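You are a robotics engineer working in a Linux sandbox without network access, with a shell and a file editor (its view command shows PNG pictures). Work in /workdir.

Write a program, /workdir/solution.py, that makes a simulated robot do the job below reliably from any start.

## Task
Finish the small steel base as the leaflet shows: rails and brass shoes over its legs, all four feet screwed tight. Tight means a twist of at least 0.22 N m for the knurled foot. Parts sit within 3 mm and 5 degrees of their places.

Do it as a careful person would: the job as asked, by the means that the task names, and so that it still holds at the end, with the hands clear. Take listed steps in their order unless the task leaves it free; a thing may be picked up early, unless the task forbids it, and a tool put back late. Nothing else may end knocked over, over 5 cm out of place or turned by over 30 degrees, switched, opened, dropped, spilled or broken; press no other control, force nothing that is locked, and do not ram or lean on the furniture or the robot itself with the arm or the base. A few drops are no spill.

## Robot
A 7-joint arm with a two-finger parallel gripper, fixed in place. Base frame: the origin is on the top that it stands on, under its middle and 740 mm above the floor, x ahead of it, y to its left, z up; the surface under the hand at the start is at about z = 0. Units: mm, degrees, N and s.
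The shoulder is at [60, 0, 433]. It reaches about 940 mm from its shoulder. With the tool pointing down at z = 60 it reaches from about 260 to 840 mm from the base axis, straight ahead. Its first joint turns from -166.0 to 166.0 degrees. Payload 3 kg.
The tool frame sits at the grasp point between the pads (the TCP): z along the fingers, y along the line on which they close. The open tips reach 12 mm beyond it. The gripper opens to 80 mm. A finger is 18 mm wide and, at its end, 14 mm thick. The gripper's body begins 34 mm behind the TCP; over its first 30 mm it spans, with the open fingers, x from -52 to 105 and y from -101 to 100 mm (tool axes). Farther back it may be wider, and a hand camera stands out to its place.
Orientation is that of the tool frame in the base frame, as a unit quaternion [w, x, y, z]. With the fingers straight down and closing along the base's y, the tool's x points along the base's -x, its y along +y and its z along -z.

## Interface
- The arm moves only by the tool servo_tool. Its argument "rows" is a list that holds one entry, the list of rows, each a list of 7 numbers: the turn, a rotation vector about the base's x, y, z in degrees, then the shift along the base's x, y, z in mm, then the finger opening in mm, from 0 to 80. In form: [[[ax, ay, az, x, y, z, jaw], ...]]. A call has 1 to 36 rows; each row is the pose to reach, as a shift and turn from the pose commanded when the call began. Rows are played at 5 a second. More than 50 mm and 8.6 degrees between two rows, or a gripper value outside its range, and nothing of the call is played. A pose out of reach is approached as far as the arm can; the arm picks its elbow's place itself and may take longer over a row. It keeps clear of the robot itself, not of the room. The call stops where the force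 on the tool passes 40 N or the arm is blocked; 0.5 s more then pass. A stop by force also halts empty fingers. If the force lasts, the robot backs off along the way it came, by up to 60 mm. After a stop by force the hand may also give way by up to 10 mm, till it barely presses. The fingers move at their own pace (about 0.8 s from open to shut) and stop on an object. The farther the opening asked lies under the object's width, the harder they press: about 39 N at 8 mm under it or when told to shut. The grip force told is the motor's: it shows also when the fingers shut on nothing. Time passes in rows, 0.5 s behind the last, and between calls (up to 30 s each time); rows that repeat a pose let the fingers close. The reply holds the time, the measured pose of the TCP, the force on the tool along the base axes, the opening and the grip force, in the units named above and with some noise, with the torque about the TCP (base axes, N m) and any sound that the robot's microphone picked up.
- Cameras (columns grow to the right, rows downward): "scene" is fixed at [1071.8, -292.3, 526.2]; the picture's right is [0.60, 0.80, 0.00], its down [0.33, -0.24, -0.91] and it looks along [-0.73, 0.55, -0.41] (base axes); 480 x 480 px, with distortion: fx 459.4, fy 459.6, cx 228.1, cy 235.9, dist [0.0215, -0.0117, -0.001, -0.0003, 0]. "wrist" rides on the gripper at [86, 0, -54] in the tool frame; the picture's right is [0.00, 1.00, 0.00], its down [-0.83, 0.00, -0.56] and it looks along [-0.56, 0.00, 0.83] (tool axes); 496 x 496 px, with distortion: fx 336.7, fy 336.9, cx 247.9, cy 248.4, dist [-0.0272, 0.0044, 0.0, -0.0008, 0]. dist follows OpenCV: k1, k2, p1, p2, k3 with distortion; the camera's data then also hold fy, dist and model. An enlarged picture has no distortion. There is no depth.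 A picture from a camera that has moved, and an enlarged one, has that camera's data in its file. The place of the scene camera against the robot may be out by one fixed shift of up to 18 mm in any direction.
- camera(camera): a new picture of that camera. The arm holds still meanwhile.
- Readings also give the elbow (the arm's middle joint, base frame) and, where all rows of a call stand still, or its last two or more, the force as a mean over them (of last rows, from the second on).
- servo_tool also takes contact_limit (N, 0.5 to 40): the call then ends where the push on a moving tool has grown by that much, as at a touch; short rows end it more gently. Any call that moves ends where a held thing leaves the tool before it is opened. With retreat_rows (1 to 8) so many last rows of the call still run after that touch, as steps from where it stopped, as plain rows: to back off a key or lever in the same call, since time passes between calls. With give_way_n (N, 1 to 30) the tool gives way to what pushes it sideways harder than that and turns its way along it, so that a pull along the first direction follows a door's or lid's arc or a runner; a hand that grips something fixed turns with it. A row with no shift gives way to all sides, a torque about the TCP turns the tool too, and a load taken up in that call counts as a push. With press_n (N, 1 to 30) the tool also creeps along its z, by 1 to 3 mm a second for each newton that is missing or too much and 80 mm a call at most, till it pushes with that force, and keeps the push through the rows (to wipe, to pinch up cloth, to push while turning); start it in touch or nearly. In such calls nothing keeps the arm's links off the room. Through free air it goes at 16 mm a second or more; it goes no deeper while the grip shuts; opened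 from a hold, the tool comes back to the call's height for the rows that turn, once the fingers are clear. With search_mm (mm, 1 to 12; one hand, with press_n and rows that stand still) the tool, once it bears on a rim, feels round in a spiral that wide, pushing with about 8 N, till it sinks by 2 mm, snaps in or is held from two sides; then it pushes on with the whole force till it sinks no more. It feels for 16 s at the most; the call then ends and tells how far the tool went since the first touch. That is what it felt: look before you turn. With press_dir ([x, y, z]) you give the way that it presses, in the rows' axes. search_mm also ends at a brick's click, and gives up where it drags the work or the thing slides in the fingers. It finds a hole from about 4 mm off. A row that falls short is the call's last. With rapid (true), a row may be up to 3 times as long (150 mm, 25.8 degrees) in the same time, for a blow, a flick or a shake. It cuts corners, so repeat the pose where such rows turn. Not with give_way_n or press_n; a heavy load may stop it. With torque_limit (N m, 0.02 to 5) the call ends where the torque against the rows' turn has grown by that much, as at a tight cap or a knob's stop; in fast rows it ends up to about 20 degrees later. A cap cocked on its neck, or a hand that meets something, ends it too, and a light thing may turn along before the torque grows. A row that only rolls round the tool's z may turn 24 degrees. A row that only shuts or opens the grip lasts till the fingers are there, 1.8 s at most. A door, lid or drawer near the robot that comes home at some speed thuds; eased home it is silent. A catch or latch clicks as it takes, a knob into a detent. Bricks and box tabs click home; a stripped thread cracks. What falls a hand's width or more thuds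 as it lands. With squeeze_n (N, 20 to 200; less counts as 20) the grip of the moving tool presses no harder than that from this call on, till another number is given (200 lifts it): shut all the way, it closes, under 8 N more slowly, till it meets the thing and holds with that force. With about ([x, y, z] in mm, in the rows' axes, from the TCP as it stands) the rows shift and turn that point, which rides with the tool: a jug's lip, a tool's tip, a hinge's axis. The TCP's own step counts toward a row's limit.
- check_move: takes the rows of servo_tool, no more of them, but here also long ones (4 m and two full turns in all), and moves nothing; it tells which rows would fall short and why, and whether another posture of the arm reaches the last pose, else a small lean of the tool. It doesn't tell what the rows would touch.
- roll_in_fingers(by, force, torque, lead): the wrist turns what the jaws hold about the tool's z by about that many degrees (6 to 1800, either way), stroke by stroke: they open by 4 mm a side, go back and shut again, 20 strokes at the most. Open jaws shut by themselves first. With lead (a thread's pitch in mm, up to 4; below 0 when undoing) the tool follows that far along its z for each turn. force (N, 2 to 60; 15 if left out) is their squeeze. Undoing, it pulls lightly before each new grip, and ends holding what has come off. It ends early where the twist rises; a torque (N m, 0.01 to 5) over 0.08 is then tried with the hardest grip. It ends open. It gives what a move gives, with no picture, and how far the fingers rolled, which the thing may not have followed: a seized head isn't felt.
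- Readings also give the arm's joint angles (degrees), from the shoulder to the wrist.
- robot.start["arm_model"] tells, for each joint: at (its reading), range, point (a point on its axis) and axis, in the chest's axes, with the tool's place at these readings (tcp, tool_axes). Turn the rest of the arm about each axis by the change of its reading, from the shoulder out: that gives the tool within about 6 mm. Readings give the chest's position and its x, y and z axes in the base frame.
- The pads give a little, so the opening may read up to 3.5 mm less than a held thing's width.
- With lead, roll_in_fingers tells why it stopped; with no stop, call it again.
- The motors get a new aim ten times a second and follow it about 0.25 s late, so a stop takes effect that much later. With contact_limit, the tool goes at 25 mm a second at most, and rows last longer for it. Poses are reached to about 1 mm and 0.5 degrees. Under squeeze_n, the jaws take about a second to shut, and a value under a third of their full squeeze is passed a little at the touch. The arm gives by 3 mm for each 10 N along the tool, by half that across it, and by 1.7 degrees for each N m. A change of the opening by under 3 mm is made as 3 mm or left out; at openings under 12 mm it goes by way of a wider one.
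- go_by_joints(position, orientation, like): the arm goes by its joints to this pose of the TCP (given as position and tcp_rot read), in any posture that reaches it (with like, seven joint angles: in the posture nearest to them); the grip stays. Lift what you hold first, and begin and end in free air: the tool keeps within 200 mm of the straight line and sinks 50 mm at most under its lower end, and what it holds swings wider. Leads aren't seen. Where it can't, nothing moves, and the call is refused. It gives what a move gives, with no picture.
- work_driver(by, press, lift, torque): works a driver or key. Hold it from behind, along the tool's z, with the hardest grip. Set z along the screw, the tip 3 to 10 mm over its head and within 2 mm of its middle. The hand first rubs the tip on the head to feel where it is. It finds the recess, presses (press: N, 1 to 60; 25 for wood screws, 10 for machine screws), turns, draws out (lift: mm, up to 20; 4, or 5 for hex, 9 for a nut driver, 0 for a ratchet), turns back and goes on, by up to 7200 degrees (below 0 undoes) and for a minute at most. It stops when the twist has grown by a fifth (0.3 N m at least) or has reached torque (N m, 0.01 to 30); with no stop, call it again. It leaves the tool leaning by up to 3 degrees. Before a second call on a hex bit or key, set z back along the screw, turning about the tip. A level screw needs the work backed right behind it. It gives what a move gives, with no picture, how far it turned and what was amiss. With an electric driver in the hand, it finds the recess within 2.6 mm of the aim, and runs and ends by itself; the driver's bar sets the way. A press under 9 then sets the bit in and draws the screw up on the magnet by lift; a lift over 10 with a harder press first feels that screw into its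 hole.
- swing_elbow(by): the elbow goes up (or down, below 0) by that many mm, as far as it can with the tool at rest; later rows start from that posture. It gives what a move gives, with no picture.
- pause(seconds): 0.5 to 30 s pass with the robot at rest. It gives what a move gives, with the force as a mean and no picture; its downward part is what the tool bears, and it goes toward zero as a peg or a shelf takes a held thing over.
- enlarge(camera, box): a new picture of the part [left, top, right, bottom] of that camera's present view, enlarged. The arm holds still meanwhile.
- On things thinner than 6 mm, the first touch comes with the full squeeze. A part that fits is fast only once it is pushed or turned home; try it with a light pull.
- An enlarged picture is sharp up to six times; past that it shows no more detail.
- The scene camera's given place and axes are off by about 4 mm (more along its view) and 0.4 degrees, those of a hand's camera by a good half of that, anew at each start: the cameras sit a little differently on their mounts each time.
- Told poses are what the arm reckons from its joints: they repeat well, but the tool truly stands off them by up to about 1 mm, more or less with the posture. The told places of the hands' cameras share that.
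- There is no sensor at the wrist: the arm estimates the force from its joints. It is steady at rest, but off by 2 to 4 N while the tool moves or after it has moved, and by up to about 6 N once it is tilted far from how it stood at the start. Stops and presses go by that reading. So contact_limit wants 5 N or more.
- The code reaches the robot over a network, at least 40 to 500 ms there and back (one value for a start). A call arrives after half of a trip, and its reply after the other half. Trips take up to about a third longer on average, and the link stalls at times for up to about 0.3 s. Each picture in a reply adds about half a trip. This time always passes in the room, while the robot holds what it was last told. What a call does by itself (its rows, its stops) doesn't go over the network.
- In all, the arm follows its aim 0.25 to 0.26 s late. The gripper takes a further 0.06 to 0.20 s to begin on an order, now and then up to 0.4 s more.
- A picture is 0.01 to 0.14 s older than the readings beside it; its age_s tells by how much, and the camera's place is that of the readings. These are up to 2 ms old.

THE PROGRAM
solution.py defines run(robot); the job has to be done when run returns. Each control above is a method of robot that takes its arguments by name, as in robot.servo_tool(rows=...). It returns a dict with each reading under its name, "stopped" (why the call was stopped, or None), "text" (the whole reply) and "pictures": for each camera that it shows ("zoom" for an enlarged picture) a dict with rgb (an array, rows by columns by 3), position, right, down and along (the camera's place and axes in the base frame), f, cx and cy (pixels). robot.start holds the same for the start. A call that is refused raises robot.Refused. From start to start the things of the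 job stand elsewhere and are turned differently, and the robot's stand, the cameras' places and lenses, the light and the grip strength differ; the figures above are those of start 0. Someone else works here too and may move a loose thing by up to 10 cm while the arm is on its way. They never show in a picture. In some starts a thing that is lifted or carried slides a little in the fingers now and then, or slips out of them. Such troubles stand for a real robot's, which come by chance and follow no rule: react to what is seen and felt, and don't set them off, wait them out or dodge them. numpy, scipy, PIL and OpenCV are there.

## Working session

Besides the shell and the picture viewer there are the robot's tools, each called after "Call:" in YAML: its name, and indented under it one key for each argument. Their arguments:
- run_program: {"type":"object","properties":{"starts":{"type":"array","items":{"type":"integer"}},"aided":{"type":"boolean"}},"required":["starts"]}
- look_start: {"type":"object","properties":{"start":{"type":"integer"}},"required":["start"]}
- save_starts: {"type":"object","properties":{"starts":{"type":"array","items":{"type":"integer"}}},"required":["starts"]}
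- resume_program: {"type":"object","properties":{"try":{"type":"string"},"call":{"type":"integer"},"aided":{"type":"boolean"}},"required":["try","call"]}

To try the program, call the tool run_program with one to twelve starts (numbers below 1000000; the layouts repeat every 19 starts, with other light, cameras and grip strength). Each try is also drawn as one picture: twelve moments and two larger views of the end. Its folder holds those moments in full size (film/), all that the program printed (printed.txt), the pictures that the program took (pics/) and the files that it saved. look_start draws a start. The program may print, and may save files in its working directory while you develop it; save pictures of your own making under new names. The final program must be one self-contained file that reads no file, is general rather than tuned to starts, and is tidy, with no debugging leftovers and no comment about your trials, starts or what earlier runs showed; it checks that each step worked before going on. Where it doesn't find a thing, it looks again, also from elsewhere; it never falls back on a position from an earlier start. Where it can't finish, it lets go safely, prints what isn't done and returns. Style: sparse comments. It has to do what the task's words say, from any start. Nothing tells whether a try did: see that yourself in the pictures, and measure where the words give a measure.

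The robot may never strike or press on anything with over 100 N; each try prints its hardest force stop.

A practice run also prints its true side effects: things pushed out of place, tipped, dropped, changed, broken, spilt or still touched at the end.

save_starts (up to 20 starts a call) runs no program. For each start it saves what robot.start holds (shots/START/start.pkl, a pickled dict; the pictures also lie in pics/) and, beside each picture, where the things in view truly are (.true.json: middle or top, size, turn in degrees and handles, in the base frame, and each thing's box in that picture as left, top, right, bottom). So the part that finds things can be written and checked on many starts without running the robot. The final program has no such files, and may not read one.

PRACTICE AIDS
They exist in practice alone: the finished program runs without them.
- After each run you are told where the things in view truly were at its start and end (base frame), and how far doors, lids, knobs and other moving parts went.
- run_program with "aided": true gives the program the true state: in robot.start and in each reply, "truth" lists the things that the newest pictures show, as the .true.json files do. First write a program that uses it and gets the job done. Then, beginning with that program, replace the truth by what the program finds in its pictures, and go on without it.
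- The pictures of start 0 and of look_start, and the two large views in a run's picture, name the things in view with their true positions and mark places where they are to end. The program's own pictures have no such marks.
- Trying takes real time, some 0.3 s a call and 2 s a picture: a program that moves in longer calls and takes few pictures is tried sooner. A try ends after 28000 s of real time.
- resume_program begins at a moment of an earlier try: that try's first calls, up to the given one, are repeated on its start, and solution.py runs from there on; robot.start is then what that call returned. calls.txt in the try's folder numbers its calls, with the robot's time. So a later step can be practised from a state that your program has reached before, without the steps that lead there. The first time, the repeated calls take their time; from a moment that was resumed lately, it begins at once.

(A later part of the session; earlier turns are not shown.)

```bash
cd /workdir/dev; cat p4_plan.py
```

```text
# ---------------------------------------------------------------- planning

TIPPING, PINCH = 108, 15  # a lean at which a part on its head falls over; the wall at a rail's end
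CARRY = 215.0


def cheapest(options, judge, enough=12):
    """options are (cost, ...); judge refuses one, or gives a further cost and its result. Gives both for the best."""
    best = None
    for cost, *option in sorted(options, key=lambda o: o[0]):
        if best and (cost >= best[0] - 1 or not enough):
            break
        verdict = judge(*option)
        enough -= bool(verdict)
        if verdict and (not best or cost + verdict[0] < best[0]):
            best = cost + verdict[0], verdict[1]
    return best


def depth(tilt):
    """How far the fingertips reach below the grasp point."""
    return 12 * np.cos(np.radians(tilt)) + 9.5 * abs(np.sin(np.radians(tilt)))


def askance(kind, grip):
    """How far the fingers close off square to the part's sides; a part taken askance turns between them."""
    y = grip.axis(1)
    return max(np.degrees(np.arcsin(min(abs(y[2]), 1))), 0 if kind is FOOT else abs(wrap(bearing(y), 90)))


class Grasp:
    """grip is the tool's pose in the part's frame; lifts are the moves, in the room's frame, that free the part."""

    def __init__(self, part, grip, width, jaw, lifts):
        self.part, self.grip, self.width, self.jaw, self.lifts = part, grip, width, jaw, lifts
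        self.square = askance(part.kind, grip) < 8


class Planner:
    def __init__(self, arm, room):
        self.arm, self.room, self.refused = arm, room, []

    def approach(self, pose):
        """The way in to a grasp: from where it is last looked at, down, and then along the fingers."""
        near = pose + pose.axis(2) * -38
        look = Pose([*near.p[:2], pose.p[2] + 62], pose.R)
        return [self.arm.unfold(look), self.arm.unfold(near, FOLDED + 3), pose]

    def clearance(self, poses, jaw, solids, held=None, own=()):
        """The least room that the hand, and the points held in it, have along the poses."""
        least = 30.0
        for pose in poses:
            palm = pose(PALM)
            least = min(least, palm[:, 2].min(), gap(palm, [*solids, *own], least),
                        gap(pose(finger_skin(round(jaw))), solids, least) + 3.5)
            if held is not None:
                least = min(least, gap(pose(held), solids, least) + 3.5)
            if least < 0:
                break
        return least

    def arm_room(self, postures, solids):
        """The least room that the arm's links have in these postures."""
        return min(min(gap(points, solids, 30), points[:, 2].min()) for points in map(self.arm.links, postures))

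    def rehearse(self, joints, poses, solids):
        """The least room that the arm's links have along the poses, and the joint angles at their end."""
        postures = None if joints is None else self.arm.trace(joints, poses)
        return (-99, None) if postures is None else (self.arm_room(postures, solids), postures[-1])

    def descend(self, poses, jaw, solids, own=()):
        """A cost for coming down along these poses, and the joint angles there. None where it can't be done."""
        arm, spare = self.arm, min(map(self.arm.spare, poses))
        room = self.clearance(poses[::-1], jaw, solids, own=own) if spare > 0 else 0
        if room < 4.5:
            return None
        top = arm.above(poses[0])
        down = arm.arc(top, poses[0])
        if self.clearance(down, jaw, solids) < 4.5:
            return None
        links, joints = self.rehearse(arm.posture(top), down + straight(*poses), solids)
        if links < 4.5:
            return None
        return max(25 - spare, 0) / 2 + 2 * max(11 - min(room, links), 0) + max(abs(joints[4]) - 45, 0) / 8, joints

    def carries(self, pose, near):
        """Ways to carry a part to the pose, the best first: round the base, out of which nothing can be fetched."""
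        arm, base = self.arm, self.room.base
        corners = [arm.unfold(arm.unpolar(np.r_[arm.polar(Pose(p))[:3], arm.polar(pose)[3:]]))
                   for p in base(np.sign(LEGS) * [180, 135, 0] + UP * (CARRY - LEG_TOP))]
        detours = [(), *((c,) for c in corners), *((corners[i], corners[i - k]) for i in range(4) for k in (1, 3))]
        ways = [()] * near + [(arm.above(arm.goal, radius, CARRY), *detour, arm.above(pose, radius, CARRY))
                              for detour in detours for radius in (330, 430) if all(arm.spare(c) > 0 for c in detour)]

        def cost(path):
            points = base.inv()([p.p for p in [arm.goal, *path]])
            over = (np.abs(points[1:] + points[:-1])[:, :2] / 2 < (150, 105)).all(1)
            return np.linalg.norm(np.diff(points, axis=0), axis=1) @ (1 + 7 * over)

        return sorted((arm.arc(arm.goal, *marks, pose, mm=35) for marks in ways), key=cost)[:8]

    def route(self, pose, then, jaw, solids, held):
        """A free way to the pose, from which the arm can go on along then.

        Gives the poses to play first, the pose and posture to swing to (or None), and the poses to play last.
        """
        arm, pace = self.arm, 45.0 if held is None else 35.0
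        need = min(self.clearance([arm.goal, pose], jaw, solids, held) - 1.5, 14)

        def room(joints, path, then=()):
            links, joints = self.rehearse(joints, path, solids)
            if links > -99 and then and arm.trace(joints, then) is None:
                return -99, None
            return min(links, self.clearance(path, jaw, solids, held)), joints

        def options():
            tidy = arm.posture(arm.above(arm.goal))
            if tidy is not None and abs(wrap(arm.joints[0] - tidy[0])) < 50:
                near = norm((pose.p - arm.goal.p)[:2]) < 280 and angle(pose.R, arm.goal.R) < (60 if held is None else 15)
                for path in [arm.arc(arm.goal, pose, mm=pace)] * near if held is None else self.carries(pose, near):
                    free, joints = room(arm.joints, path, then)
                    if free > -99 and abs(joints[2]) < 60 and abs(joints[4]) < 100:
                        yield free, (path, None, [])
            for z, (first, last) in itertools.product((CRUISE, CRUISE + 70), ((330, 330), (430, 330), (430, 430), (520, 520))):
                start, end = arm.above(arm.goal, first, z), arm.above(pose, last, z)
                up, down, there = arm.arc(arm.goal, start, mm=pace), arm.arc(end, pose, mm=pace), arm.posture(end)
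                for path in [up + arm.arc(start, end, mm=pace)] * (held is not None) + [up]:
                    free, joints = room(arm.joints, path)
                    if joints is not None and there is not None:
                        swing = np.linspace(joints, there, 3 + int(np.abs(there - joints).max() / 9))
                        free = min(free, self.arm_room(swing, solids), room(there, down, then)[0],
                                   self.clearance(list(map(arm.place, swing)), jaw, solids, held))
                        yield free, (path, (end, there), down)

        best = -99, None
        for option in options():
            best = max(best, option, key=lambda o: o[0])
            if best[0] >= need:
                break
        note('route', round(best[0]), round(need), best[1] and (len(best[1][0]), best[1][1] is not None, len(best[1][2]))) if best[0] < need else 0  # DBG
        return best[1] if best[0] >= min(need, 3) else None

    def holds(self, part):
        """Ways to take the part: cost, tool pose, width between the pads, and whether it can be fitted so."""
        kind, pose = part.kind, part.pose
        if kind in RAILS:
            end = kind.size[0] / 2 - 28
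            for turn, hole, tilt in itertools.product((0, 180), range(32, int(2 * end - 25), 6), (10, 0, 20, -10, 30, 40)):
                grasp = pose * spin(rz(turn)) * Pose([end - hole, 0, depth(tilt) - 12.2], tool(180, tilt))
                cost = abs(tilt - 10) / 3 + abs(hole - 68) / 8 + max(abs(end - hole) - 60, 0) / 4
                yield cost, grasp, 44, 44 <= hole <= 80 and tilt >= 0
            return
        standing, skin = abs(part.lean - 90) > 55, part.skin(4)
        first = pose.yaw if standing else bearing(pose.axis(2))
        floor = RACK.size[2] * (kind is FOOT and part.middle[2] > 29)
        height = part.middle[2] + standing * (9.3 if kind is SHOE else 3 * (part.lean < 45))
        for yaw, tilt in itertools.product(range(0, 360, 15), (0, 7, -7, 15, -15, 24, -24, 33, 42, 49, 56)):
            R = tool(first + yaw, tilt)
            span = (skin - part.middle) @ R.apply([0, 1, 0])
            point = part.middle + R.apply([0, (span.max() + span.min()) / 2, 0])
            point[2] = max(height, floor + depth(tilt) + 2.2)
            grip = pose.inv() * Pose(point, R)
            axis, off = grip.R.inv().apply(UP), askance(kind, grip)
            askew, limit = slant(-axis), 58 if axis[0] < 0 else 44 if kind is FOOT else 35
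            cost = abs(tilt) / 6 + min(askew, 180 - askew) / 4 + min(off / 4, 11) * (off > 8) + 6 * (off > 8 and not standing)
            for back in (0, 6)[:1 + (not floor and (tilt > 30 or part.lean < 15))]:
                width = np.ptp(span) if off > 8 else kind.size[1]
                yield cost + back, Pose(point, R) * Pose([0, 0, -back]), round(width), askew < limit and off < 8

    def seat(self, kind, grip, jaw):
        """The best open slot for a part held so. Gives the cost, and the slot's number and the part's turn in it."""
        solids = self.room.solids(*self.room.loose)
        turns = range(0, 360, 180 if kind in RAILS else 90 if kind is SHOE else 30)

        def judge(i, turn):
            pose = self.room.slot(kind, i) * spin(rz(turn)) * grip
            found = self.descend([pose + UP * 100, pose + UP * 45, pose], jaw, solids)
            return found and (found[0], (i, turn))

        return cheapest([(abs(self.arm.polar(self.room.slot(kind, i) * spin(rz(turn)) * grip)[3] - 20) / 50, i, turn)
                           for i in self.room.open_slots(kind) for turn in turns], judge)

    def lifts(self, part, pose, joints, width, solids):
        """How to get the part up and away; from under the robot's plate it has to go sideways first."""
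        arm, skin = self.arm, part.skin()
        skin = skin[np.min([s.distance(skin) for s in solids], axis=0) > -1]
        held, need = pose.inv()(skin), min(gap(skin, solids) + 2.5, 9)
        options = [(abs(rise - 90) / 100, [Pose(arm.unfold(pose + UP * z).p - pose.p) for z in (25, rise)])
                   for rise in (90, 160, 40)]
        options += [(2 + back / 40, [Pose(UP * 6), *(Pose(p.p - pose.p) for p in (aside, arm.unfold(aside + UP * 70)))])
                    for back in (25, 50) for aside in [pose + UP * 6 + pose.axis(2) * -back] if slant(-pose.axis(2)) > 20]
        if gap(skin, STAND, 70) < 70:
            pitches = (0, 15, 25, 35) if part.kind in RAILS else (0,)
            for pitch, yaw, shift, up in itertools.product(pitches, range(0, 360, 45), (20, 35, 50, 70, 90, 115), (10, 26)):
                out = rz(part.pose.yaw + yaw).apply([1, 0, 0])
                if (not pitch or yaw % 180 == 0) and out @ (part.middle - arm.shoulder) > 0:
                    heel = Pose(part.middle - out * part.kind.size[0] / 2)
                    free = heel * Pose(out * shift + UP * up, Rot.from_rotvec(np.cross(out, UP) * pitch, degrees=True)) * heel.inv()
                    options += [(3 + shift / 15 + pitch / 12 + (rise + up) / 200, [Pose(UP * (up - 2)), free, free + UP * rise + out * on])
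                                for rise, on in ((70, 0), (70, 20), (140, 20))]

        def judge(moves):
            marks = [pose] + [m * pose for m in moves]
            if min(map(arm.spare, marks)) < 0 or self.clearance(marks[::-1], width, solids, held) < min(need, 4.5):
                return None
            path = straight(*marks, mm=22)
            if self.clearance(path, width, solids, held) < min(need, 4.5):
                return None
            path += arm.arc(marks[-1], arm.above(marks[-1], 430 if part.kind is LONG else 330))
            room = self.clearance(path[3:], width, solids, held)
            links, after = self.rehearse(joints, path, solids) if room > min(need, 4.5) else (0, None)
            return links > 4.5 and abs(after[4]) < 90 and (max(min(need + 4, 13) - room, 0) / 2, moves)

        return cheapest(options, judge, 4)

    def grasp(self, part, to_fit=True, without=(), suits=None):
        """The best grasp of a part, one that it can be fitted with if so asked. Gives the cost and the grasp."""
        solids, own = self.room.solids(part, *without), part.solids()

        def judge(pose, width, play):
            if any(norm(pose.p - p.p) < 12 and angle(pose.R, p.R) < 8 for p in self.refused):
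                return None
            if self.clearance([pose], part.kind.size[1], solids) < 4:
                return None
            found, grip = self.descend(self.approach(pose), width + play, solids, own), part.pose.inv() * pose
            seat = found and (self.seat(part.kind, grip, width + 10) if to_fit else (0,))
            lifts = seat and self.lifts(part, pose, found[1], width, solids)
            if lifts and (suits is None or suits(grip)):
                return found[0] + seat[0] + lifts[0], Grasp(part, grip, width, width + play, lifts[1])
            return None

        options = [(cost + abs(self.arm.polar(pose)[3] - 20) / 50 + extra, pose, width, play)
                   for cost, pose, width, fits in self.holds(part) if fits or not to_fit
                   for extra, play in ((0, 14), (2, 9), (6, 5))]
        return cheapest(options, judge, 6)

    def berth(self, part, grip, lean, away_from=None, handy=True):
        """A tool pose that sets the held part down on bare table at that lean (None: any); if handy, ready to be fitted."""
        held, solids = grip.inv(), self.room.solids(part)
        misfits = {t: 0 if lean is None else abs(slant(tool(0, t).apply(held.axis(2))) - lean) for t in range(-58, 59)}
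        tilt = min(misfits, key=lambda t: misfits[t] + abs(t) / 500)
        if misfits[tilt] > 5:
            return None
        room, need = self.room.elbow_room(solids), 14 if part.kind in RAILS else 42
        ticks = np.arange(-400, 401, 25)
        spots = part.middle * [1, 1, 0] + np.array([[x, y, 0] for x in ticks for y in ticks])
        spots = spots[np.abs(np.linalg.norm((spots - self.arm.shoulder)[:, :2], axis=1) - 530) < 200]
        if away_from:
            spots = spots[np.min([s.distance(spots) for s in away_from.solids()], axis=0) > 130]
        options, now = [], (part.pose * grip).R
        for yaw in range(0, 360, 15 if part.kind in RAILS else 45):
            there = Part(part.kind, spin(tool(yaw, tilt)) * held)
            skin = there.skin(20)
            origin = -np.r_[there.middle[:2], skin[:, 2].min()]
            least = room(spots[:, None] + skin + origin).min(1)
            options += [(norm(spot - part.middle) + angle(tool(yaw, tilt), now) / 2 + 2 * max(need + 30 - free, 0),
                         Pose(spot + origin, tool(yaw, tilt))) for spot, free in zip(spots, least) if free > need]
        checks = 25
        for _, pose in sorted(options, key=lambda o: o[0])[:1500]:
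            found = self.descend([pose + UP * 130, pose + UP * 60, pose], 62, solids)
            if found and found[0] < (1 if abs(tilt) < 20 else 9):
                there = Part(part.kind, pose * held)
                if lean == TIPPING:
                    there.pose = part.kind.lying(there.middle, bearing(there.pose.axis(2)), *part.kind.rests[1])
                if not handy or self.grasp(there, without=[part]):
                    return pose
                checks -= 1
                if not checks:
                    break
        return None

    def pinches(self, part):
        """Ways to pinch a rail's end, with one finger in its hole: cost and tool pose."""
        for turn, yaw, tilt in itertools.product((0, 180), (90, -90), (0, 10, -10, 18, -18, 24, -24, 30, 36)):
            end = part.pose * spin(rz(turn)) * Pose([part.kind.size[0] / 2 - 7.5, 0, 0], rz(yaw))
            yield abs(tilt) / 4, end * Pose([7 * np.sin(np.radians(tilt)), 0, depth(tilt) - 9.5], tool(0, tilt))

    def tow(self, part, without=()):
        """For a rail that can't be gripped across: a pinch whose lifts slide it over the table to a better place."""
        arm, solids, skin = self.arm, self.room.solids(part, *without), part.skin(15)
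        bare, need = self.room.elbow_room(), min(gap(skin, solids) - 1, 8)
        pinches = [(cost + found[0], pose, found[1]) for cost, pose in self.pinches(part)
                   if not any(norm(pose.p - p.p) < 12 and angle(pose.R, p.R) < 4 for p in self.refused)
                   for found in [self.descend(self.approach(pose), PINCH + 12, solids)] if found]
        pinches.sort(key=lambda p: p[0])

        def worth(there):
            radius = norm((there.middle - arm.shoulder)[:2])
            return max(radius - 700, 420 - radius, 0) / 4 + max(110 - gap(there.skin(30), solids, 110), 0) / 8

        options = []
        for length, way, turn in itertools.product((30, 55, 80, 110, 150), range(0, 360, 30), (0, 12, -12, 25, -25, 45, -45)):
            move = Pose(part.middle + rz(part.pose.yaw + way).apply([length, 0, 0]), rz(turn)) * Pose(-part.middle)
            there = Part(part.kind, move * part.pose)
            if worth(there) < worth(part) + 3 and bare(move(skin)).min() >= min(bare(skin).min(), 15):
                options.append((worth(there) + length / 40 + abs(turn) / 12, move, there))
        fallback, checks = None, 8
        for _, move, there in sorted(options, key=lambda o: o[0]):
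            for _, pose, joints in pinches[:6]:
                path = straight(pose, move * pose, mm=20, deg=4)
                if (min(gap((p * pose.inv())(skin), solids) for p in path) < need
                        or self.clearance(path + self.approach(path[-1]), PINCH + 12, solids) < 6
                        or self.rehearse(joints, path + self.approach(path[-1])[::-1], solids)[0] < 6):
                    continue
                found = Grasp(part, part.pose.inv() * pose, PINCH, PINCH + 12, [Pose(UP * 2.5), move + UP * 2.5])
                after, checks = self.grasp(there, without=[part, *without]), checks - 1
                if after and after[0] < 14:
                    return found
                fallback = max(fallback or (-999,), (-after[0] if after else -worth(there) - 100, found), key=lambda f: f[0])
                break
            if not checks:
                break
        return fallback and fallback[1]

    def shut_in(self, part):
        """Whether a shoe or foot will be much harder to take once the rails are on."""
        if part.kind in RAILS or gap(part.skin(), Part(BASE, self.room.base).solids(), 100) >= 100:
            return False
        later = copy.copy(self.room)
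        later.filled = {(kind, i) for kind in SLOTS for i in range(len(SLOTS[kind]))}
        now = self.grasp(part, False, self.room.loose)
        then = now and Planner(self.arm, later).grasp(part, False, self.room.loose, lambda grip: slant(-grip.axis(2)) < 35)
        return bool(now) and (not then or then[0] > now[0] + 12)

    def blockers(self, part):
        """The loose parts that have to go before this one can be got at."""
        def free(without):
            return self.grasp(part, False, without) or (part.kind in RAILS and self.tow(part, without))

        gaps = {p: gap(part.skin(), p.solids(), 160) for p in self.room.loose if p is not part}
        near = sorted((p for p in gaps if gaps[p] < 160), key=lambda p: -gaps[p])
        if not free(near):
            return []
        for other in list(near):
            if free([p for p in near if p is not other]):
                near.remove(other)
        return near[::-1]
```

```bash
cd /workdir/dev; cat p5_job.py
```

```text
# ---------------------------------------------------------------- the job

ENTRY = {LONG: 60.0, SHORT: 46.0, SHOE: 32.0, FOOT: 15.0}  # height over its slot at which a part meets the leg
EMPTY = 9.0  # shut fingers that are open less than this hold nothing
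THREAD, STROKE, SQUEEZE = 6.0, 150.0, 28.0  # at this squeeze the pads slip on a foot only once it is tight


class Job:
    def __init__(self, robot):
        self.robot, self.arm = robot, Arm(robot)
        self.eyes = Eyes(self.arm)
        self.room = Room(self.eyes)
        self.planner = Planner(self.arm, self.room)
        self.held, self.grip, self.tight = None, None, set()
        self.early = 7  # moves left for clearing the base's surroundings before the first rail
        scene = View(robot.start["pictures"]["scene"])
        self.bench, self.front = scene.ground(100) * [1, 1, 0], scene.eye

    def go(self, pose, jaw=None, rest=4, then=()):
        """Through free air to a pose, in a posture from which the arm can go on along then."""
        arm, held = self.arm, self.held and Part(self.held.kind, self.grip.inv()).skin(14)
        route = arm.spare(pose) > -5 and self.planner.route(pose, then, max(arm.opening, jaw or 0), self.room.solids(self.held), held)
        if not route:
            raise Blocked("no free way for the hand was found")
        path, swing, onward = route
        if swing:
            arm.play(path, jaw)
            arm.swing(*swing)
            path = onward
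        arm.play(path + [pose] * rest, jaw)
        if rest > 2:
            arm.trim()

    def overlook(self, point):
        """Takes the camera high over the point, or as near to that as the arm has room. Tells whether it got there."""
        arm, (radius, way, *_) = self.arm, self.arm.polar(Pose(point))
        for radius in np.clip(radius, 340, 680) + np.arange(0, 160, 30):
            point = arm.unpolar(np.r_[radius, np.clip(way, -115, 115), np.zeros(5)]).p
            with contextlib.suppress(Blocked):
                self.go(self.eyes.post(point, bearing(point - arm.shoulder) + 180, 34, 780, 0), jaw=80)
                return True
        return False

    def survey(self, *kinds):
        """Looks over the table from one place after another till all parts of these kinds are known."""
        spots = [(0, -130), (-250, -90), (250, -90), (0, -340), (0, 30), (-330, -330), (330, -330)]
        for n, (x, y) in enumerate(spots):
            if self.overlook(self.room.base([x, y, 0])):
                self.room.scan(0.6 if n else 1.0)
                if not any(self.room.missing(kind) > 0 for kind in kinds):
                    return

    def fix_base(self, pairs):
        """Takes the base's pose from points in its frame and where they were seen."""
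        own, seen = (np.array(p) for p in zip(*pairs))
        R, a, b = self.room.base.R, own - own.mean(0), seen - seen.mean(0)
        if len(own) > 1:
            R = rz(np.degrees(np.arctan2(np.cross(a, b)[:, 2].sum(), (a * b)[:, :2].sum())))
        if np.abs(R.apply(a) - b)[:, :2].max() > 4:
            return False
        self.room.base = Pose(seen.mean(0) - R.apply(own.mean(0)), R)
        return True

    def find_base(self):
        room, before = self.room, self.room.base
        kind, z = BASE, 22
        rails = [SLOTS[k][i] for k, i in room.filled if k is LONG]
        if rails:
            edges = join(*((slot(LONG.edges[0]), LONG.edges[1]) for slot in rails))
            kind, z = Kind("base", BASE.size, edges, yaws=before.yaw + np.arange(-45, 46, 3), least=0.3, apart=40), 94
        centre = self.bench if before is None else before.p
        for shift in ((0, 0), (-110, 0), (0, 150), (0, -150), (140, 0)):
            if not self.overlook(centre + rz(bearing(centre)).apply([*shift, 0])):
                continue
            view = self.eyes.wide()
            for pose in Plan(view, view.ground(z), 520, 2.0, STAND + view.fingers).peaks(kind)[:2]:
                backward = pose.axis(1) @ (self.front - pose.p) > 0 if before is None else pose.axis(0) @ before.axis(0) < 0
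                room.base = Pose([*pose.p[:2], LEG_TOP], pose.R * rz(180 * backward))
                if room.fit_rails(self.eyes.zoom(room.base(LEGS - 40 * UP), 40)) if rails else self.fit_rings(view):
                    return
                room.base = before
        raise Trouble("the base wasn't found")

    def fit_rings(self, view):
        legs = [leg for leg in LEGS if not hidden(view.eye, self.room.base(leg)[None], view.fingers, 4)[0]]
        pairs = [(leg, self.eyes.spot(RING, self.room.base(leg), 14)) for leg in legs]
        pairs = [(leg, found[0]) for leg, found in pairs if found]
        return len(pairs) >= 3 and self.fix_base(pairs)

    def sight(self, kind, point, R, twice=True):
        """Measures a round thing with the hand turned by R: from two sides, so that errors of the camera's place cancel."""
        solids, camera = self.room.solids(self.held), self.eyes.expected(spin(R))
        held = self.held and Part(self.held.kind, self.grip.inv())
        rim, skin, options = point + circle(kind.size[0] / 2 + 4, z=1.5, n=8)[0], held and held.skin(14), []
        for u, v in itertools.product((0, -0.3, 0.3, -0.55, 0.55), (-0.55, -0.35, -0.15, 0.05)):
            ray = camera.axes @ [u, v, 1] / norm([u, v, 1])
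            for distance in (130, 160, 195, 240) if slant(-ray) < 56 else ():
                pose = Pose(point - ray * distance - camera.eye, R)
                near = fingers(self.arm.opening, pose) + (Part(held.kind, pose * held.pose).solids() if held else [])
                if (self.arm.spare(pose) > 5 and not hidden(pose.p + camera.eye, rim, near, 2).any()
                        and not hidden(pose.p + camera.eye, rim + UP * 2, solids, 0).any()
                        and self.planner.clearance([pose], self.arm.opening, solids, skin) > 15):
                    options.append((distance / 8 + slant(-ray) / 3 + 10 * abs(u), ray, pose))
                    break
        lines = []
        while options and len(lines) < 1 + twice:
            option = min(options, key=lambda o: o[0] + sum(2 * max(28 - np.degrees(norm(o[1] - r)), 0) for _, r in lines))
            options = [o for o in options if norm(o[1] - option[1]) > 0.25]
            self.go(option[2])
            found = self.eyes.spot(kind, point, 8) or (None if lines else self.eyes.spot(kind, point, 30))
            if found:
                point = found[0]
                lines.append((found[1].eye, (point - found[1].eye) / norm(point - found[1].eye)))
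        if not lines and R.apply([1, 0, 0])[2] < -0.3:
            return self.sight(kind, point, R * ry(20), twice)
        if not lines:
            raise Missing(f"the {kind.name} wasn't seen")
        across = [np.eye(3) - np.outer(ray, ray) for _, ray in lines]
        return np.linalg.solve(sum(across) + 0.001 * np.eye(3), sum(a @ eye for a, (eye, _) in zip(across, lines)) + 0.001 * point)

    def check_grip(self):
        """Looks at how the part lies in the fingers now. Tells whether it was made out."""
        part, arm = self.held, self.arm
        if arm.opening < EMPTY:
            raise Trouble(f"the {part.kind.name} isn't in the fingers")
        view = self.eyes.wide() if part.kind in RAILS else self.eyes.zoom((arm.at * self.grip.inv())([0, 0, -17]), 36)
        part.pose = arm.at * self.grip.inv()
        share, pose = fit_held(view, part.kind, part.pose, arm.at, self.room.solids(part) if part.kind is FOOT else ())
        note('grip', round(share, 2), (arm.at.inv() * pose * self.grip).p, round(slant(part.pose.R.inv().apply(pose.axis(2))), 1))  # DBG
        if share > part.kind.sure - 0.04:
            part.pose, self.grip = pose, pose.inv() * arm.at
        return share > part.kind.sure - 0.04

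    def take(self, grasp):
        """Shuts the fingers on a part. Gives the tool's pose, or None where the grasp has to be planned anew."""
        arm, room, planner, part = self.arm, self.room, self.planner, grasp.part
        note('PICK', part.kind.name, part.middle.round(0), round(part.lean), 'grip', grasp.grip.p.round(0), 'tilt', round(slant(-(part.pose * grasp.grip).axis(2))), 'jaw', grasp.jaw, 'lifts', len(grasp.lifts))  # DBG
        planned = part.pose * grasp.grip
        way = planner.approach(planned)
        onward = straight(*way, *(m * planned for m in grasp.lifts))
        self.go(way[0], jaw=grasp.jaw, then=onward)
        if not arm.can_follow(onward):
            planner.refused.append(planned)
            return None
        view = self.eyes.wide()
        for other in room.loose:
            skin = other.skin(12)
            if other is not part and gap(planned(finger_skin(grasp.jaw)), other.solids()) < 12 and view.shows(skin).mean() > 0.3:
                room.locate(other, view)
        if not room.locate(part, view):
            room.loose.remove(part)
            again = part.kind not in RAILS and room.identify(part.kind, part.pose)
            if not again:
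                raise Trouble(f"the {part.kind.name} isn't where it was")
            room.loose.append(again)
            return None
        holds = planner.pinches(part) if grasp.width == PINCH else planner.holds(part)
        pose = min((hold[1] for hold in holds), key=lambda p: norm(p.p - planned.p) + angle(p.R, planned.R))
        way = planner.approach(pose)
        if planner.clearance(way[1:], grasp.jaw, room.solids(part)) < 3.8:
            note('no room')  # DBG
            return None
        if arm.feel(*way[1:], limit=7) and norm(arm.at.p - pose.p) > 2.5 and arm.feel(pose, limit=6):
            if norm(arm.at.p - pose.p) > 3:
                planner.refused.append(planned)
                arm.move(way[1], way[0], mm=15)
                raise Trouble(f"the fingers met something on the way to the {part.kind.name}")
        arm.grip(0, squeeze_n=200)
        note('shut', arm.opening)  # DBG
        if not (grasp.width - 6 if grasp.square else EMPTY) < arm.opening < grasp.width + 2.5:
            arm.grip(grasp.jaw)
            arm.move(way[1], way[0], mm=15)
            raise Trouble(f"the fingers missed the {part.kind.name}")
        return pose

    def pick(self, grasp):
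        part, pose = grasp.part, self.take(grasp)
        if pose:
            self.held, self.grip = part, part.pose.inv() * self.arm.at
            self.arm.move(*(m * pose for m in grasp.lifts), mm=18, deg=4, rest=2)
            if grasp.square:
                self.check_grip()
        return bool(pose)

    def tow(self, part):
        """Slides a rail to a better place. Tells whether there was a way to try."""
        arm, grasp = self.arm, self.planner.tow(part)
        pose = grasp and self.take(grasp)
        if pose:
            arm.move(*(m * pose for m in grasp.lifts), mm=8, deg=2, rest=1)
            part.pose = grasp.lifts[-1] * part.pose + UP * -2.5
            arm.grip(grasp.jaw)
            arm.move(*self.planner.approach(arm.goal)[1::-1], mm=15)
            self.survey(part.kind)
        return bool(grasp)

    def let_go(self, jaw=0):
        self.arm.grip(max(round(self.arm.opening + 12), jaw))
        self.held = None
        self.arm.move(self.arm.goal + UP * 85, mm=18, rest=3)

    def set_down(self, *leans, **wishes):
        """Puts the held part on bare table, at the first of these leans that can be had."""
        part = self.held
        for lean, wishes in [(leans[0], wishes)] + [(lean, dict(handy=False)) for lean in (*leans, None)]:
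            pose = self.planner.berth(part, self.grip, lean, **wishes)
            if pose:
                break
        else:
            raise Trouble(f"there is no room to put the {part.kind.name} down")
        note('SET DOWN', lean, pose.p.round(0))  # DBG
        self.go(pose + UP * 60, rest=2, then=straight(pose + UP * 60, pose))
        self.arm.move(pose + UP * 18, mm=15)
        self.arm.feel(pose + UP * -2, limit=5)
        if self.arm.at.p[2] > pose.p[2] + 8:
            self.arm.feel(pose + UP * -2, limit=6)
        part.pose = self.arm.at * self.grip.inv()
        if lean == TIPPING:
            part.pose = part.kind.lying(part.middle, bearing(part.pose.axis(2)), *part.kind.rests[1])
        self.let_go(0 if part.kind in RAILS else 62)

    def sink(self, seat, entry, enough):
        """Lowers the held part to this pose, circling a little where it catches. Tells whether it got near enough."""
        arm, goal, lowest, stalls = self.arm, seat * self.grip, np.inf, 0
        while stalls < 4:
            arm.feel(goal, limit=6 if stalls < 2 else 9)
            height = arm.at.p[2] - goal.p[2]
            note('sink', round(height, 1), (arm.at.p - goal.p)[:2])  # DBG
            if height < enough:
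                return True
            stalls, lowest, entered = 0 if height < lowest - 2.5 else stalls + 1, min(lowest, height), height < entry - 7
            if entered:
                goal = Pose([*arm.at.p[:2], goal.p[2]], goal.R)
            if stalls in (1, 3):
                centre, radius = goal + UP * (height - 1.5), 1.5 if entered else 2.8
                arm.play([centre + rz(1200 * s).apply([radius * np.sin(np.pi * s), 0, 0]) for s in np.linspace(0, 1, 34)],
                         may_stop=True)
        return False

    def aim(self, kind, grip, afresh):
        """Chooses the slot for a part held so, and measures the base there. Gives the slot's number and the part's pose."""
        room, found = self.room, self.planner.seat(kind, grip, kind.size[1] + 10)
        if not found:
            raise Trouble(f"the {kind.name} can't be fitted as it lies in the fingers")
        i, turn = found[1]
        slot = SLOTS[kind][i] * spin(rz(turn))
        R = (room.base * slot * grip).R
        if kind in RAILS:
            marks = [(RING, slot([s * (kind.size[0] / 2 - 28), 0, 0]) * [1, 1, 0]) for s in np.array([1, -1]) * np.sign(grip.axis(0)[0])]
        else:
            marks = [(BORE, SLOTS[SHOE][k].p) if (SHOE, k) in room.filled else (RING, LEGS[k])
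                     for k in (i, *(k for k in (3 - i, i ^ 1, i ^ 2) if (FOOT, k) not in room.filled))]
        (mark, own), pairs = marks[0], []
        pairs.append((own, self.sight(mark, room.base(own), R)))
        shift = pairs[0][1] - room.base(own)
        if len(marks) > 1 and (afresh or norm(shift[:2]) > 3.5):
            pairs.append((marks[1][1], self.sight(marks[1][0], room.base(marks[1][1]) + shift, R, False)))
        note('SLOT', i, turn, [(seen - room.base(own)).round(1) for own, seen in pairs])  # DBG
        if not self.fix_base(pairs):
            raise Trouble("the legs aren't where they were")
        self.fix_base(pairs[:1])
        return i, room.base * slot

    def install(self):
        part, kind, arm, room = self.held, self.held.kind, self.arm, self.room
        for attempt in range(3):
            i, seat = self.aim(kind, self.grip, kind in RAILS and attempt > 0)
            over = (seat + UP * (ENTRY[kind] + 22)) * self.grip
            self.go(over, then=straight(over, seat * self.grip))
            if not self.check_grip():
                raise Trouble(f"the {kind.name} wasn't made out in the fingers")
            if kind is FOOT:
                seat = Pose(seat.p, Rot.align_vectors([UP], [part.pose.axis(2)])[0] * part.pose.R)
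            arm.move((seat + UP * (ENTRY[kind] + 5)) * self.grip, mm=5, deg=1.5, rest=2)
            note('over', (seat.inv() * arm.at * self.grip.inv()).p, round(wrap((arm.at * self.grip.inv()).yaw - seat.yaw), 2))  # DBG
            rest, enough = (THREAD - 1, 2.5) if kind is FOOT else (0.5, 4.5)
            home = self.sink(seat + UP * rest, ENTRY[kind] - rest, enough)
            if home and kind not in RAILS:
                self.check_grip()
                note('entered', round(part.pose.p[2] - seat.p[2], 1), round(part.lean, 1))  # DBG
                home = part.pose.p[2] - seat.p[2] < 5.5 + THREAD * (kind is FOOT) and part.lean < 12
            if home:
                self.let_go()
                room.loose.remove(part)
                if kind is FOOT:
                    room.filled.add((kind, i))
                elif not self.seated(kind, i):
                    raise Trouble(f"the {kind.name} wasn't seen in its place")
                return
            arm.move(arm.goal + UP * (seat.p[2] + ENTRY[kind] + 25 - (arm.at * self.grip.inv()).p[2]), mm=5, rest=2)
            self.check_grip()
        raise Trouble(f"the {kind.name} didn't go onto its leg")

    def seated(self, kind, i):
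        """Looks whether a part sits in this slot, and notes it."""
        there = self.foot_height(i) is not None if kind is FOOT else self.room.holds(kind, i)
        if there:
            self.room.filled.add((kind, i))
        return there

    def hand_over(self, kind, i, roll):
        return tool(bearing(self.room.slot(kind, i).p - self.arm.shoulder) + roll)

    def foot_height(self, i):
        """Measures how far over its slot a foot stands, and the base by it. None where there is no foot."""
        slot = self.room.slot(FOOT, i)
        try:
            top = self.sight(HEAD, slot.p + UP * THREAD / 2, self.hand_over(FOOT, i, 45))
        except Missing:
            return None
        height = top[2] - slot.p[2]
        note('foot', i, top - slot.p)  # DBG
        if not -4 < height < THREAD + 9:
            return None
        self.fix_base([(SLOTS[FOOT][i].p + UP * height, top)])
        return height

    def screw(self, i):
        """Turns a foot that stands in its leg till it is down and tight."""
        arm, room, firm = self.arm, self.room, False
        for _ in range(5):
            height = self.foot_height(i)
            if height is None:
                room.filled.discard((FOOT, i))
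                raise Trouble("the foot wasn't seen in its leg")
            if firm and height < 2.5:
                self.tight.add(i)
                return
            grasp = Pose(room.slot(FOOT, i).p + UP * max(height - 9.5, -3.5), self.hand_over(FOOT, i, 45))
            ends = [Pose(grasp.p - UP * s * 0.26, rz(-s * STROKE / 2) * grasp.R) for s in (-1, 1)]
            self.go(grasp + UP * 35, jaw=50, then=straight(grasp + UP * 35, grasp, *ends))
            if arm.feel(grasp, limit=7) and arm.at.p[2] > grasp.p[2] + 3 and arm.feel(grasp, limit=7):
                raise Trouble("the fingers met something on the way to the foot")
            if firm:
                self.strokes(*ends[::-1], 4)
            firm = self.strokes(*ends, 26)
            arm.grip(50)
            arm.move(arm.goal + UP * 45, mm=15)
        raise Trouble("a foot didn't get tight")

    def strokes(self, start, end, most):
        """Turns the foot stroke by stroke, in short ones once it resists. Tells whether it kept on resisting."""
        arm, free, twists = self.arm, [], []
        for _ in range(most):
            turns = int(angle(arm.goal.R, start.R) / 22) + 1
            arm.play([arm.goal] * 2 + [blend(arm.goal, start, (t + 1) / turns) for t in range(turns)], jaw=48)
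            free.append(arm.twist)
            arm.grip(0, squeeze_n=SQUEEZE)
            if not 30 < arm.opening < 40:
                raise Trouble("the fingers missed the foot")
            for k in range(0, 10, 2):
                arm.play([blend(start, end, (k + t) / 10) for t in (1, 2)])
                twists.append(arm.twist)
                if k and len(free) > 2 and np.mean(twists[-3:]) - np.mean(free) > 0.17:
                    break
            note('stroke', round(free[-1], 2), np.array(twists[-1 - k // 2:]), arm.opening, (arm.at.p - arm.goal.p))  # DBG
            if len(twists) >= 18 and np.mean(twists[-18:]) - np.mean(free) > 0.17:
                return True
        return False

    def shift(self, part, lean=None, **wishes):
        """Puts a part elsewhere, by default lying as it does now. Tells whether there was a way to try."""
        lean = part.rest if lean is None else lean
        found = self.planner.grasp(part, False, suits=lambda grip: self.planner.berth(part, grip, lean, **wishes))
        if found and self.pick(found[1]):
            self.set_down(lean, **wishes)
            self.survey(part.kind)
        return bool(found)

    def make_way(self, parts, **wishes):
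        """Moves one of the parts to where it is easier to take, or else what is in its way."""
        parts = sorted(parts, key=lambda p: norm(p.middle - self.arm.shoulder))
        for part in parts:
            if part.rest == 180 and (self.shift(part, TIPPING, **wishes) or self.shift(part, handy=False, away_from=part)):
                return
            if part.rest == 55 and self.shift(part, 0, **wishes) or part.rest < 180 and self.shift(part, **wishes):
                return
        if any(self.tow(part) for part in parts if part.kind in RAILS):
            return
        for part in parts:
            for other in self.planner.blockers(part):
                if self.shift(other, away_from=part, handy=False) or (other.kind in RAILS and self.tow(other)):
                    return
        self.planner.refused.clear()
        raise Trouble(f"no way was found to take the {parts[0].kind.name}")

    def advance(self, kind):
        """One step towards having all parts of the kind in place."""
        if self.room.missing(kind) > 0:
            self.survey(kind)
        if not self.room.parts(kind):
            raise Trouble(f"no loose {kind.name} was found")
        shut_in = self.early and not self.room.filled and next(filter(self.planner.shut_in, self.room.loose), None)
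        self.early = self.early - 1 if shut_in else 0
        if shut_in:
            return self.make_way([shut_in], away_from=Part(BASE, self.room.base))
        grasps = [g for g in map(self.planner.grasp, self.room.parts(kind)) if g]
        if not grasps:
            return self.make_way(self.room.parts(kind))
        grasp = min(grasps, key=lambda g: g[0])[1]
        if kind in RAILS:
            self.aim(kind, grasp.grip, True)
        if self.pick(grasp):
            self.install()

    def empty_hand(self):
        """Puts down what is still held, and raises the hand clear."""
        arm = self.arm
        arm.play([arm.goal] * 2, may_stop=True)
        if self.held and arm.opening < EMPTY:
            self.room.loose.remove(self.held)
            self.held = None
        if not self.held and not arm.jaw:
            arm.grip(round(arm.opening + 12))
        arm.move(arm.goal + UP * np.clip(250 - arm.goal.p[2], 0, 80 if arm.spare(arm.goal + UP * 80) > 0 else 25), mm=8, may_stop=True)
        if self.held:
            self.held.pose = arm.at * self.grip.inv()
            self.set_down(*(tilt for tilt, _ in self.held.kind.rests), handy=False)

    def recover(self, kind):
        """After trouble: empties the hand and takes stock of the base, its slots and the loose parts."""
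        self.empty_hand()
        self.find_base()
        self.survey()
        if self.room.missing(kind) > 0:
            for i in self.room.open_slots(kind):
                self.go(Pose(self.room.slot(kind, i).p + UP * (170 if kind in RAILS else 70), self.hand_over(kind, i, 0)), jaw=80)
                self.seated(kind, i)

    def prepare(self, tries=3):
        """Finds the base, checks the hand's camera on it, and finds the parts."""
        room = self.room
        try:
            self.find_base()
            room.fixed = STAND + [Solid(*ranges, room.base * pose) for *ranges, pose in BEHIND]
            rings = sorted(room.base(LEGS), key=lambda r: abs(norm((r - self.arm.shoulder)[:2]) - 500))
            self.eyes.calibrate(rings[3 - tries], self.go)
            self.find_base()
            self.survey(*SLOTS)
        except (Trouble, self.robot.Refused) as trouble:
            if tries == 1:
                raise
            print(f"{trouble}; looking again")
            self.prepare(tries - 1)

    def work(self):
        room = self.room
        self.prepare()
        note('FOUND', [(p.kind.name[:5], *p.middle.round().astype(int).tolist(), round(p.lean)) for p in room.loose])  # DBG
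        for kind in SLOTS:
            troubled = False
            for _ in range(30):
                standing = [i for k, i in room.filled if k is FOOT and i not in self.tight]
                if not standing and not room.open_slots(kind):
                    break
                try:
                    if troubled:
                        self.recover(kind)
                    troubled = False
                    if standing:
                        self.screw(standing[0])
                    elif room.open_slots(kind):
                        self.advance(kind)
                except (Trouble, self.robot.Refused) as trouble:
                    print(f"{trouble}; looking again")
                    troubled = True
            if room.open_slots(kind):
                return

    def finish(self):
        try:
            self.empty_hand()
            self.go(self.arm.above(self.arm.goal, height=380), jaw=80, rest=1)
        except (Trouble, self.robot.Refused) as trouble:
            print(f"while clearing the hand: {trouble}")
        left = [f"{len(self.room.open_slots(kind))} x {kind.name} not fitted" for kind in SLOTS if self.room.open_slots(kind)]
        left += [f"{4 - len(self.tight)} x foot not screwed tight"] * (len(self.tight) < 4)
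        print("Not done: " + ", ".join(left) if left else "The base is finished.")


def run(robot):
    job = Job(robot)
    try:
        job.work()
    except (Trouble, robot.Refused) as trouble:
        print(trouble)
    finally:
        job.finish()
```

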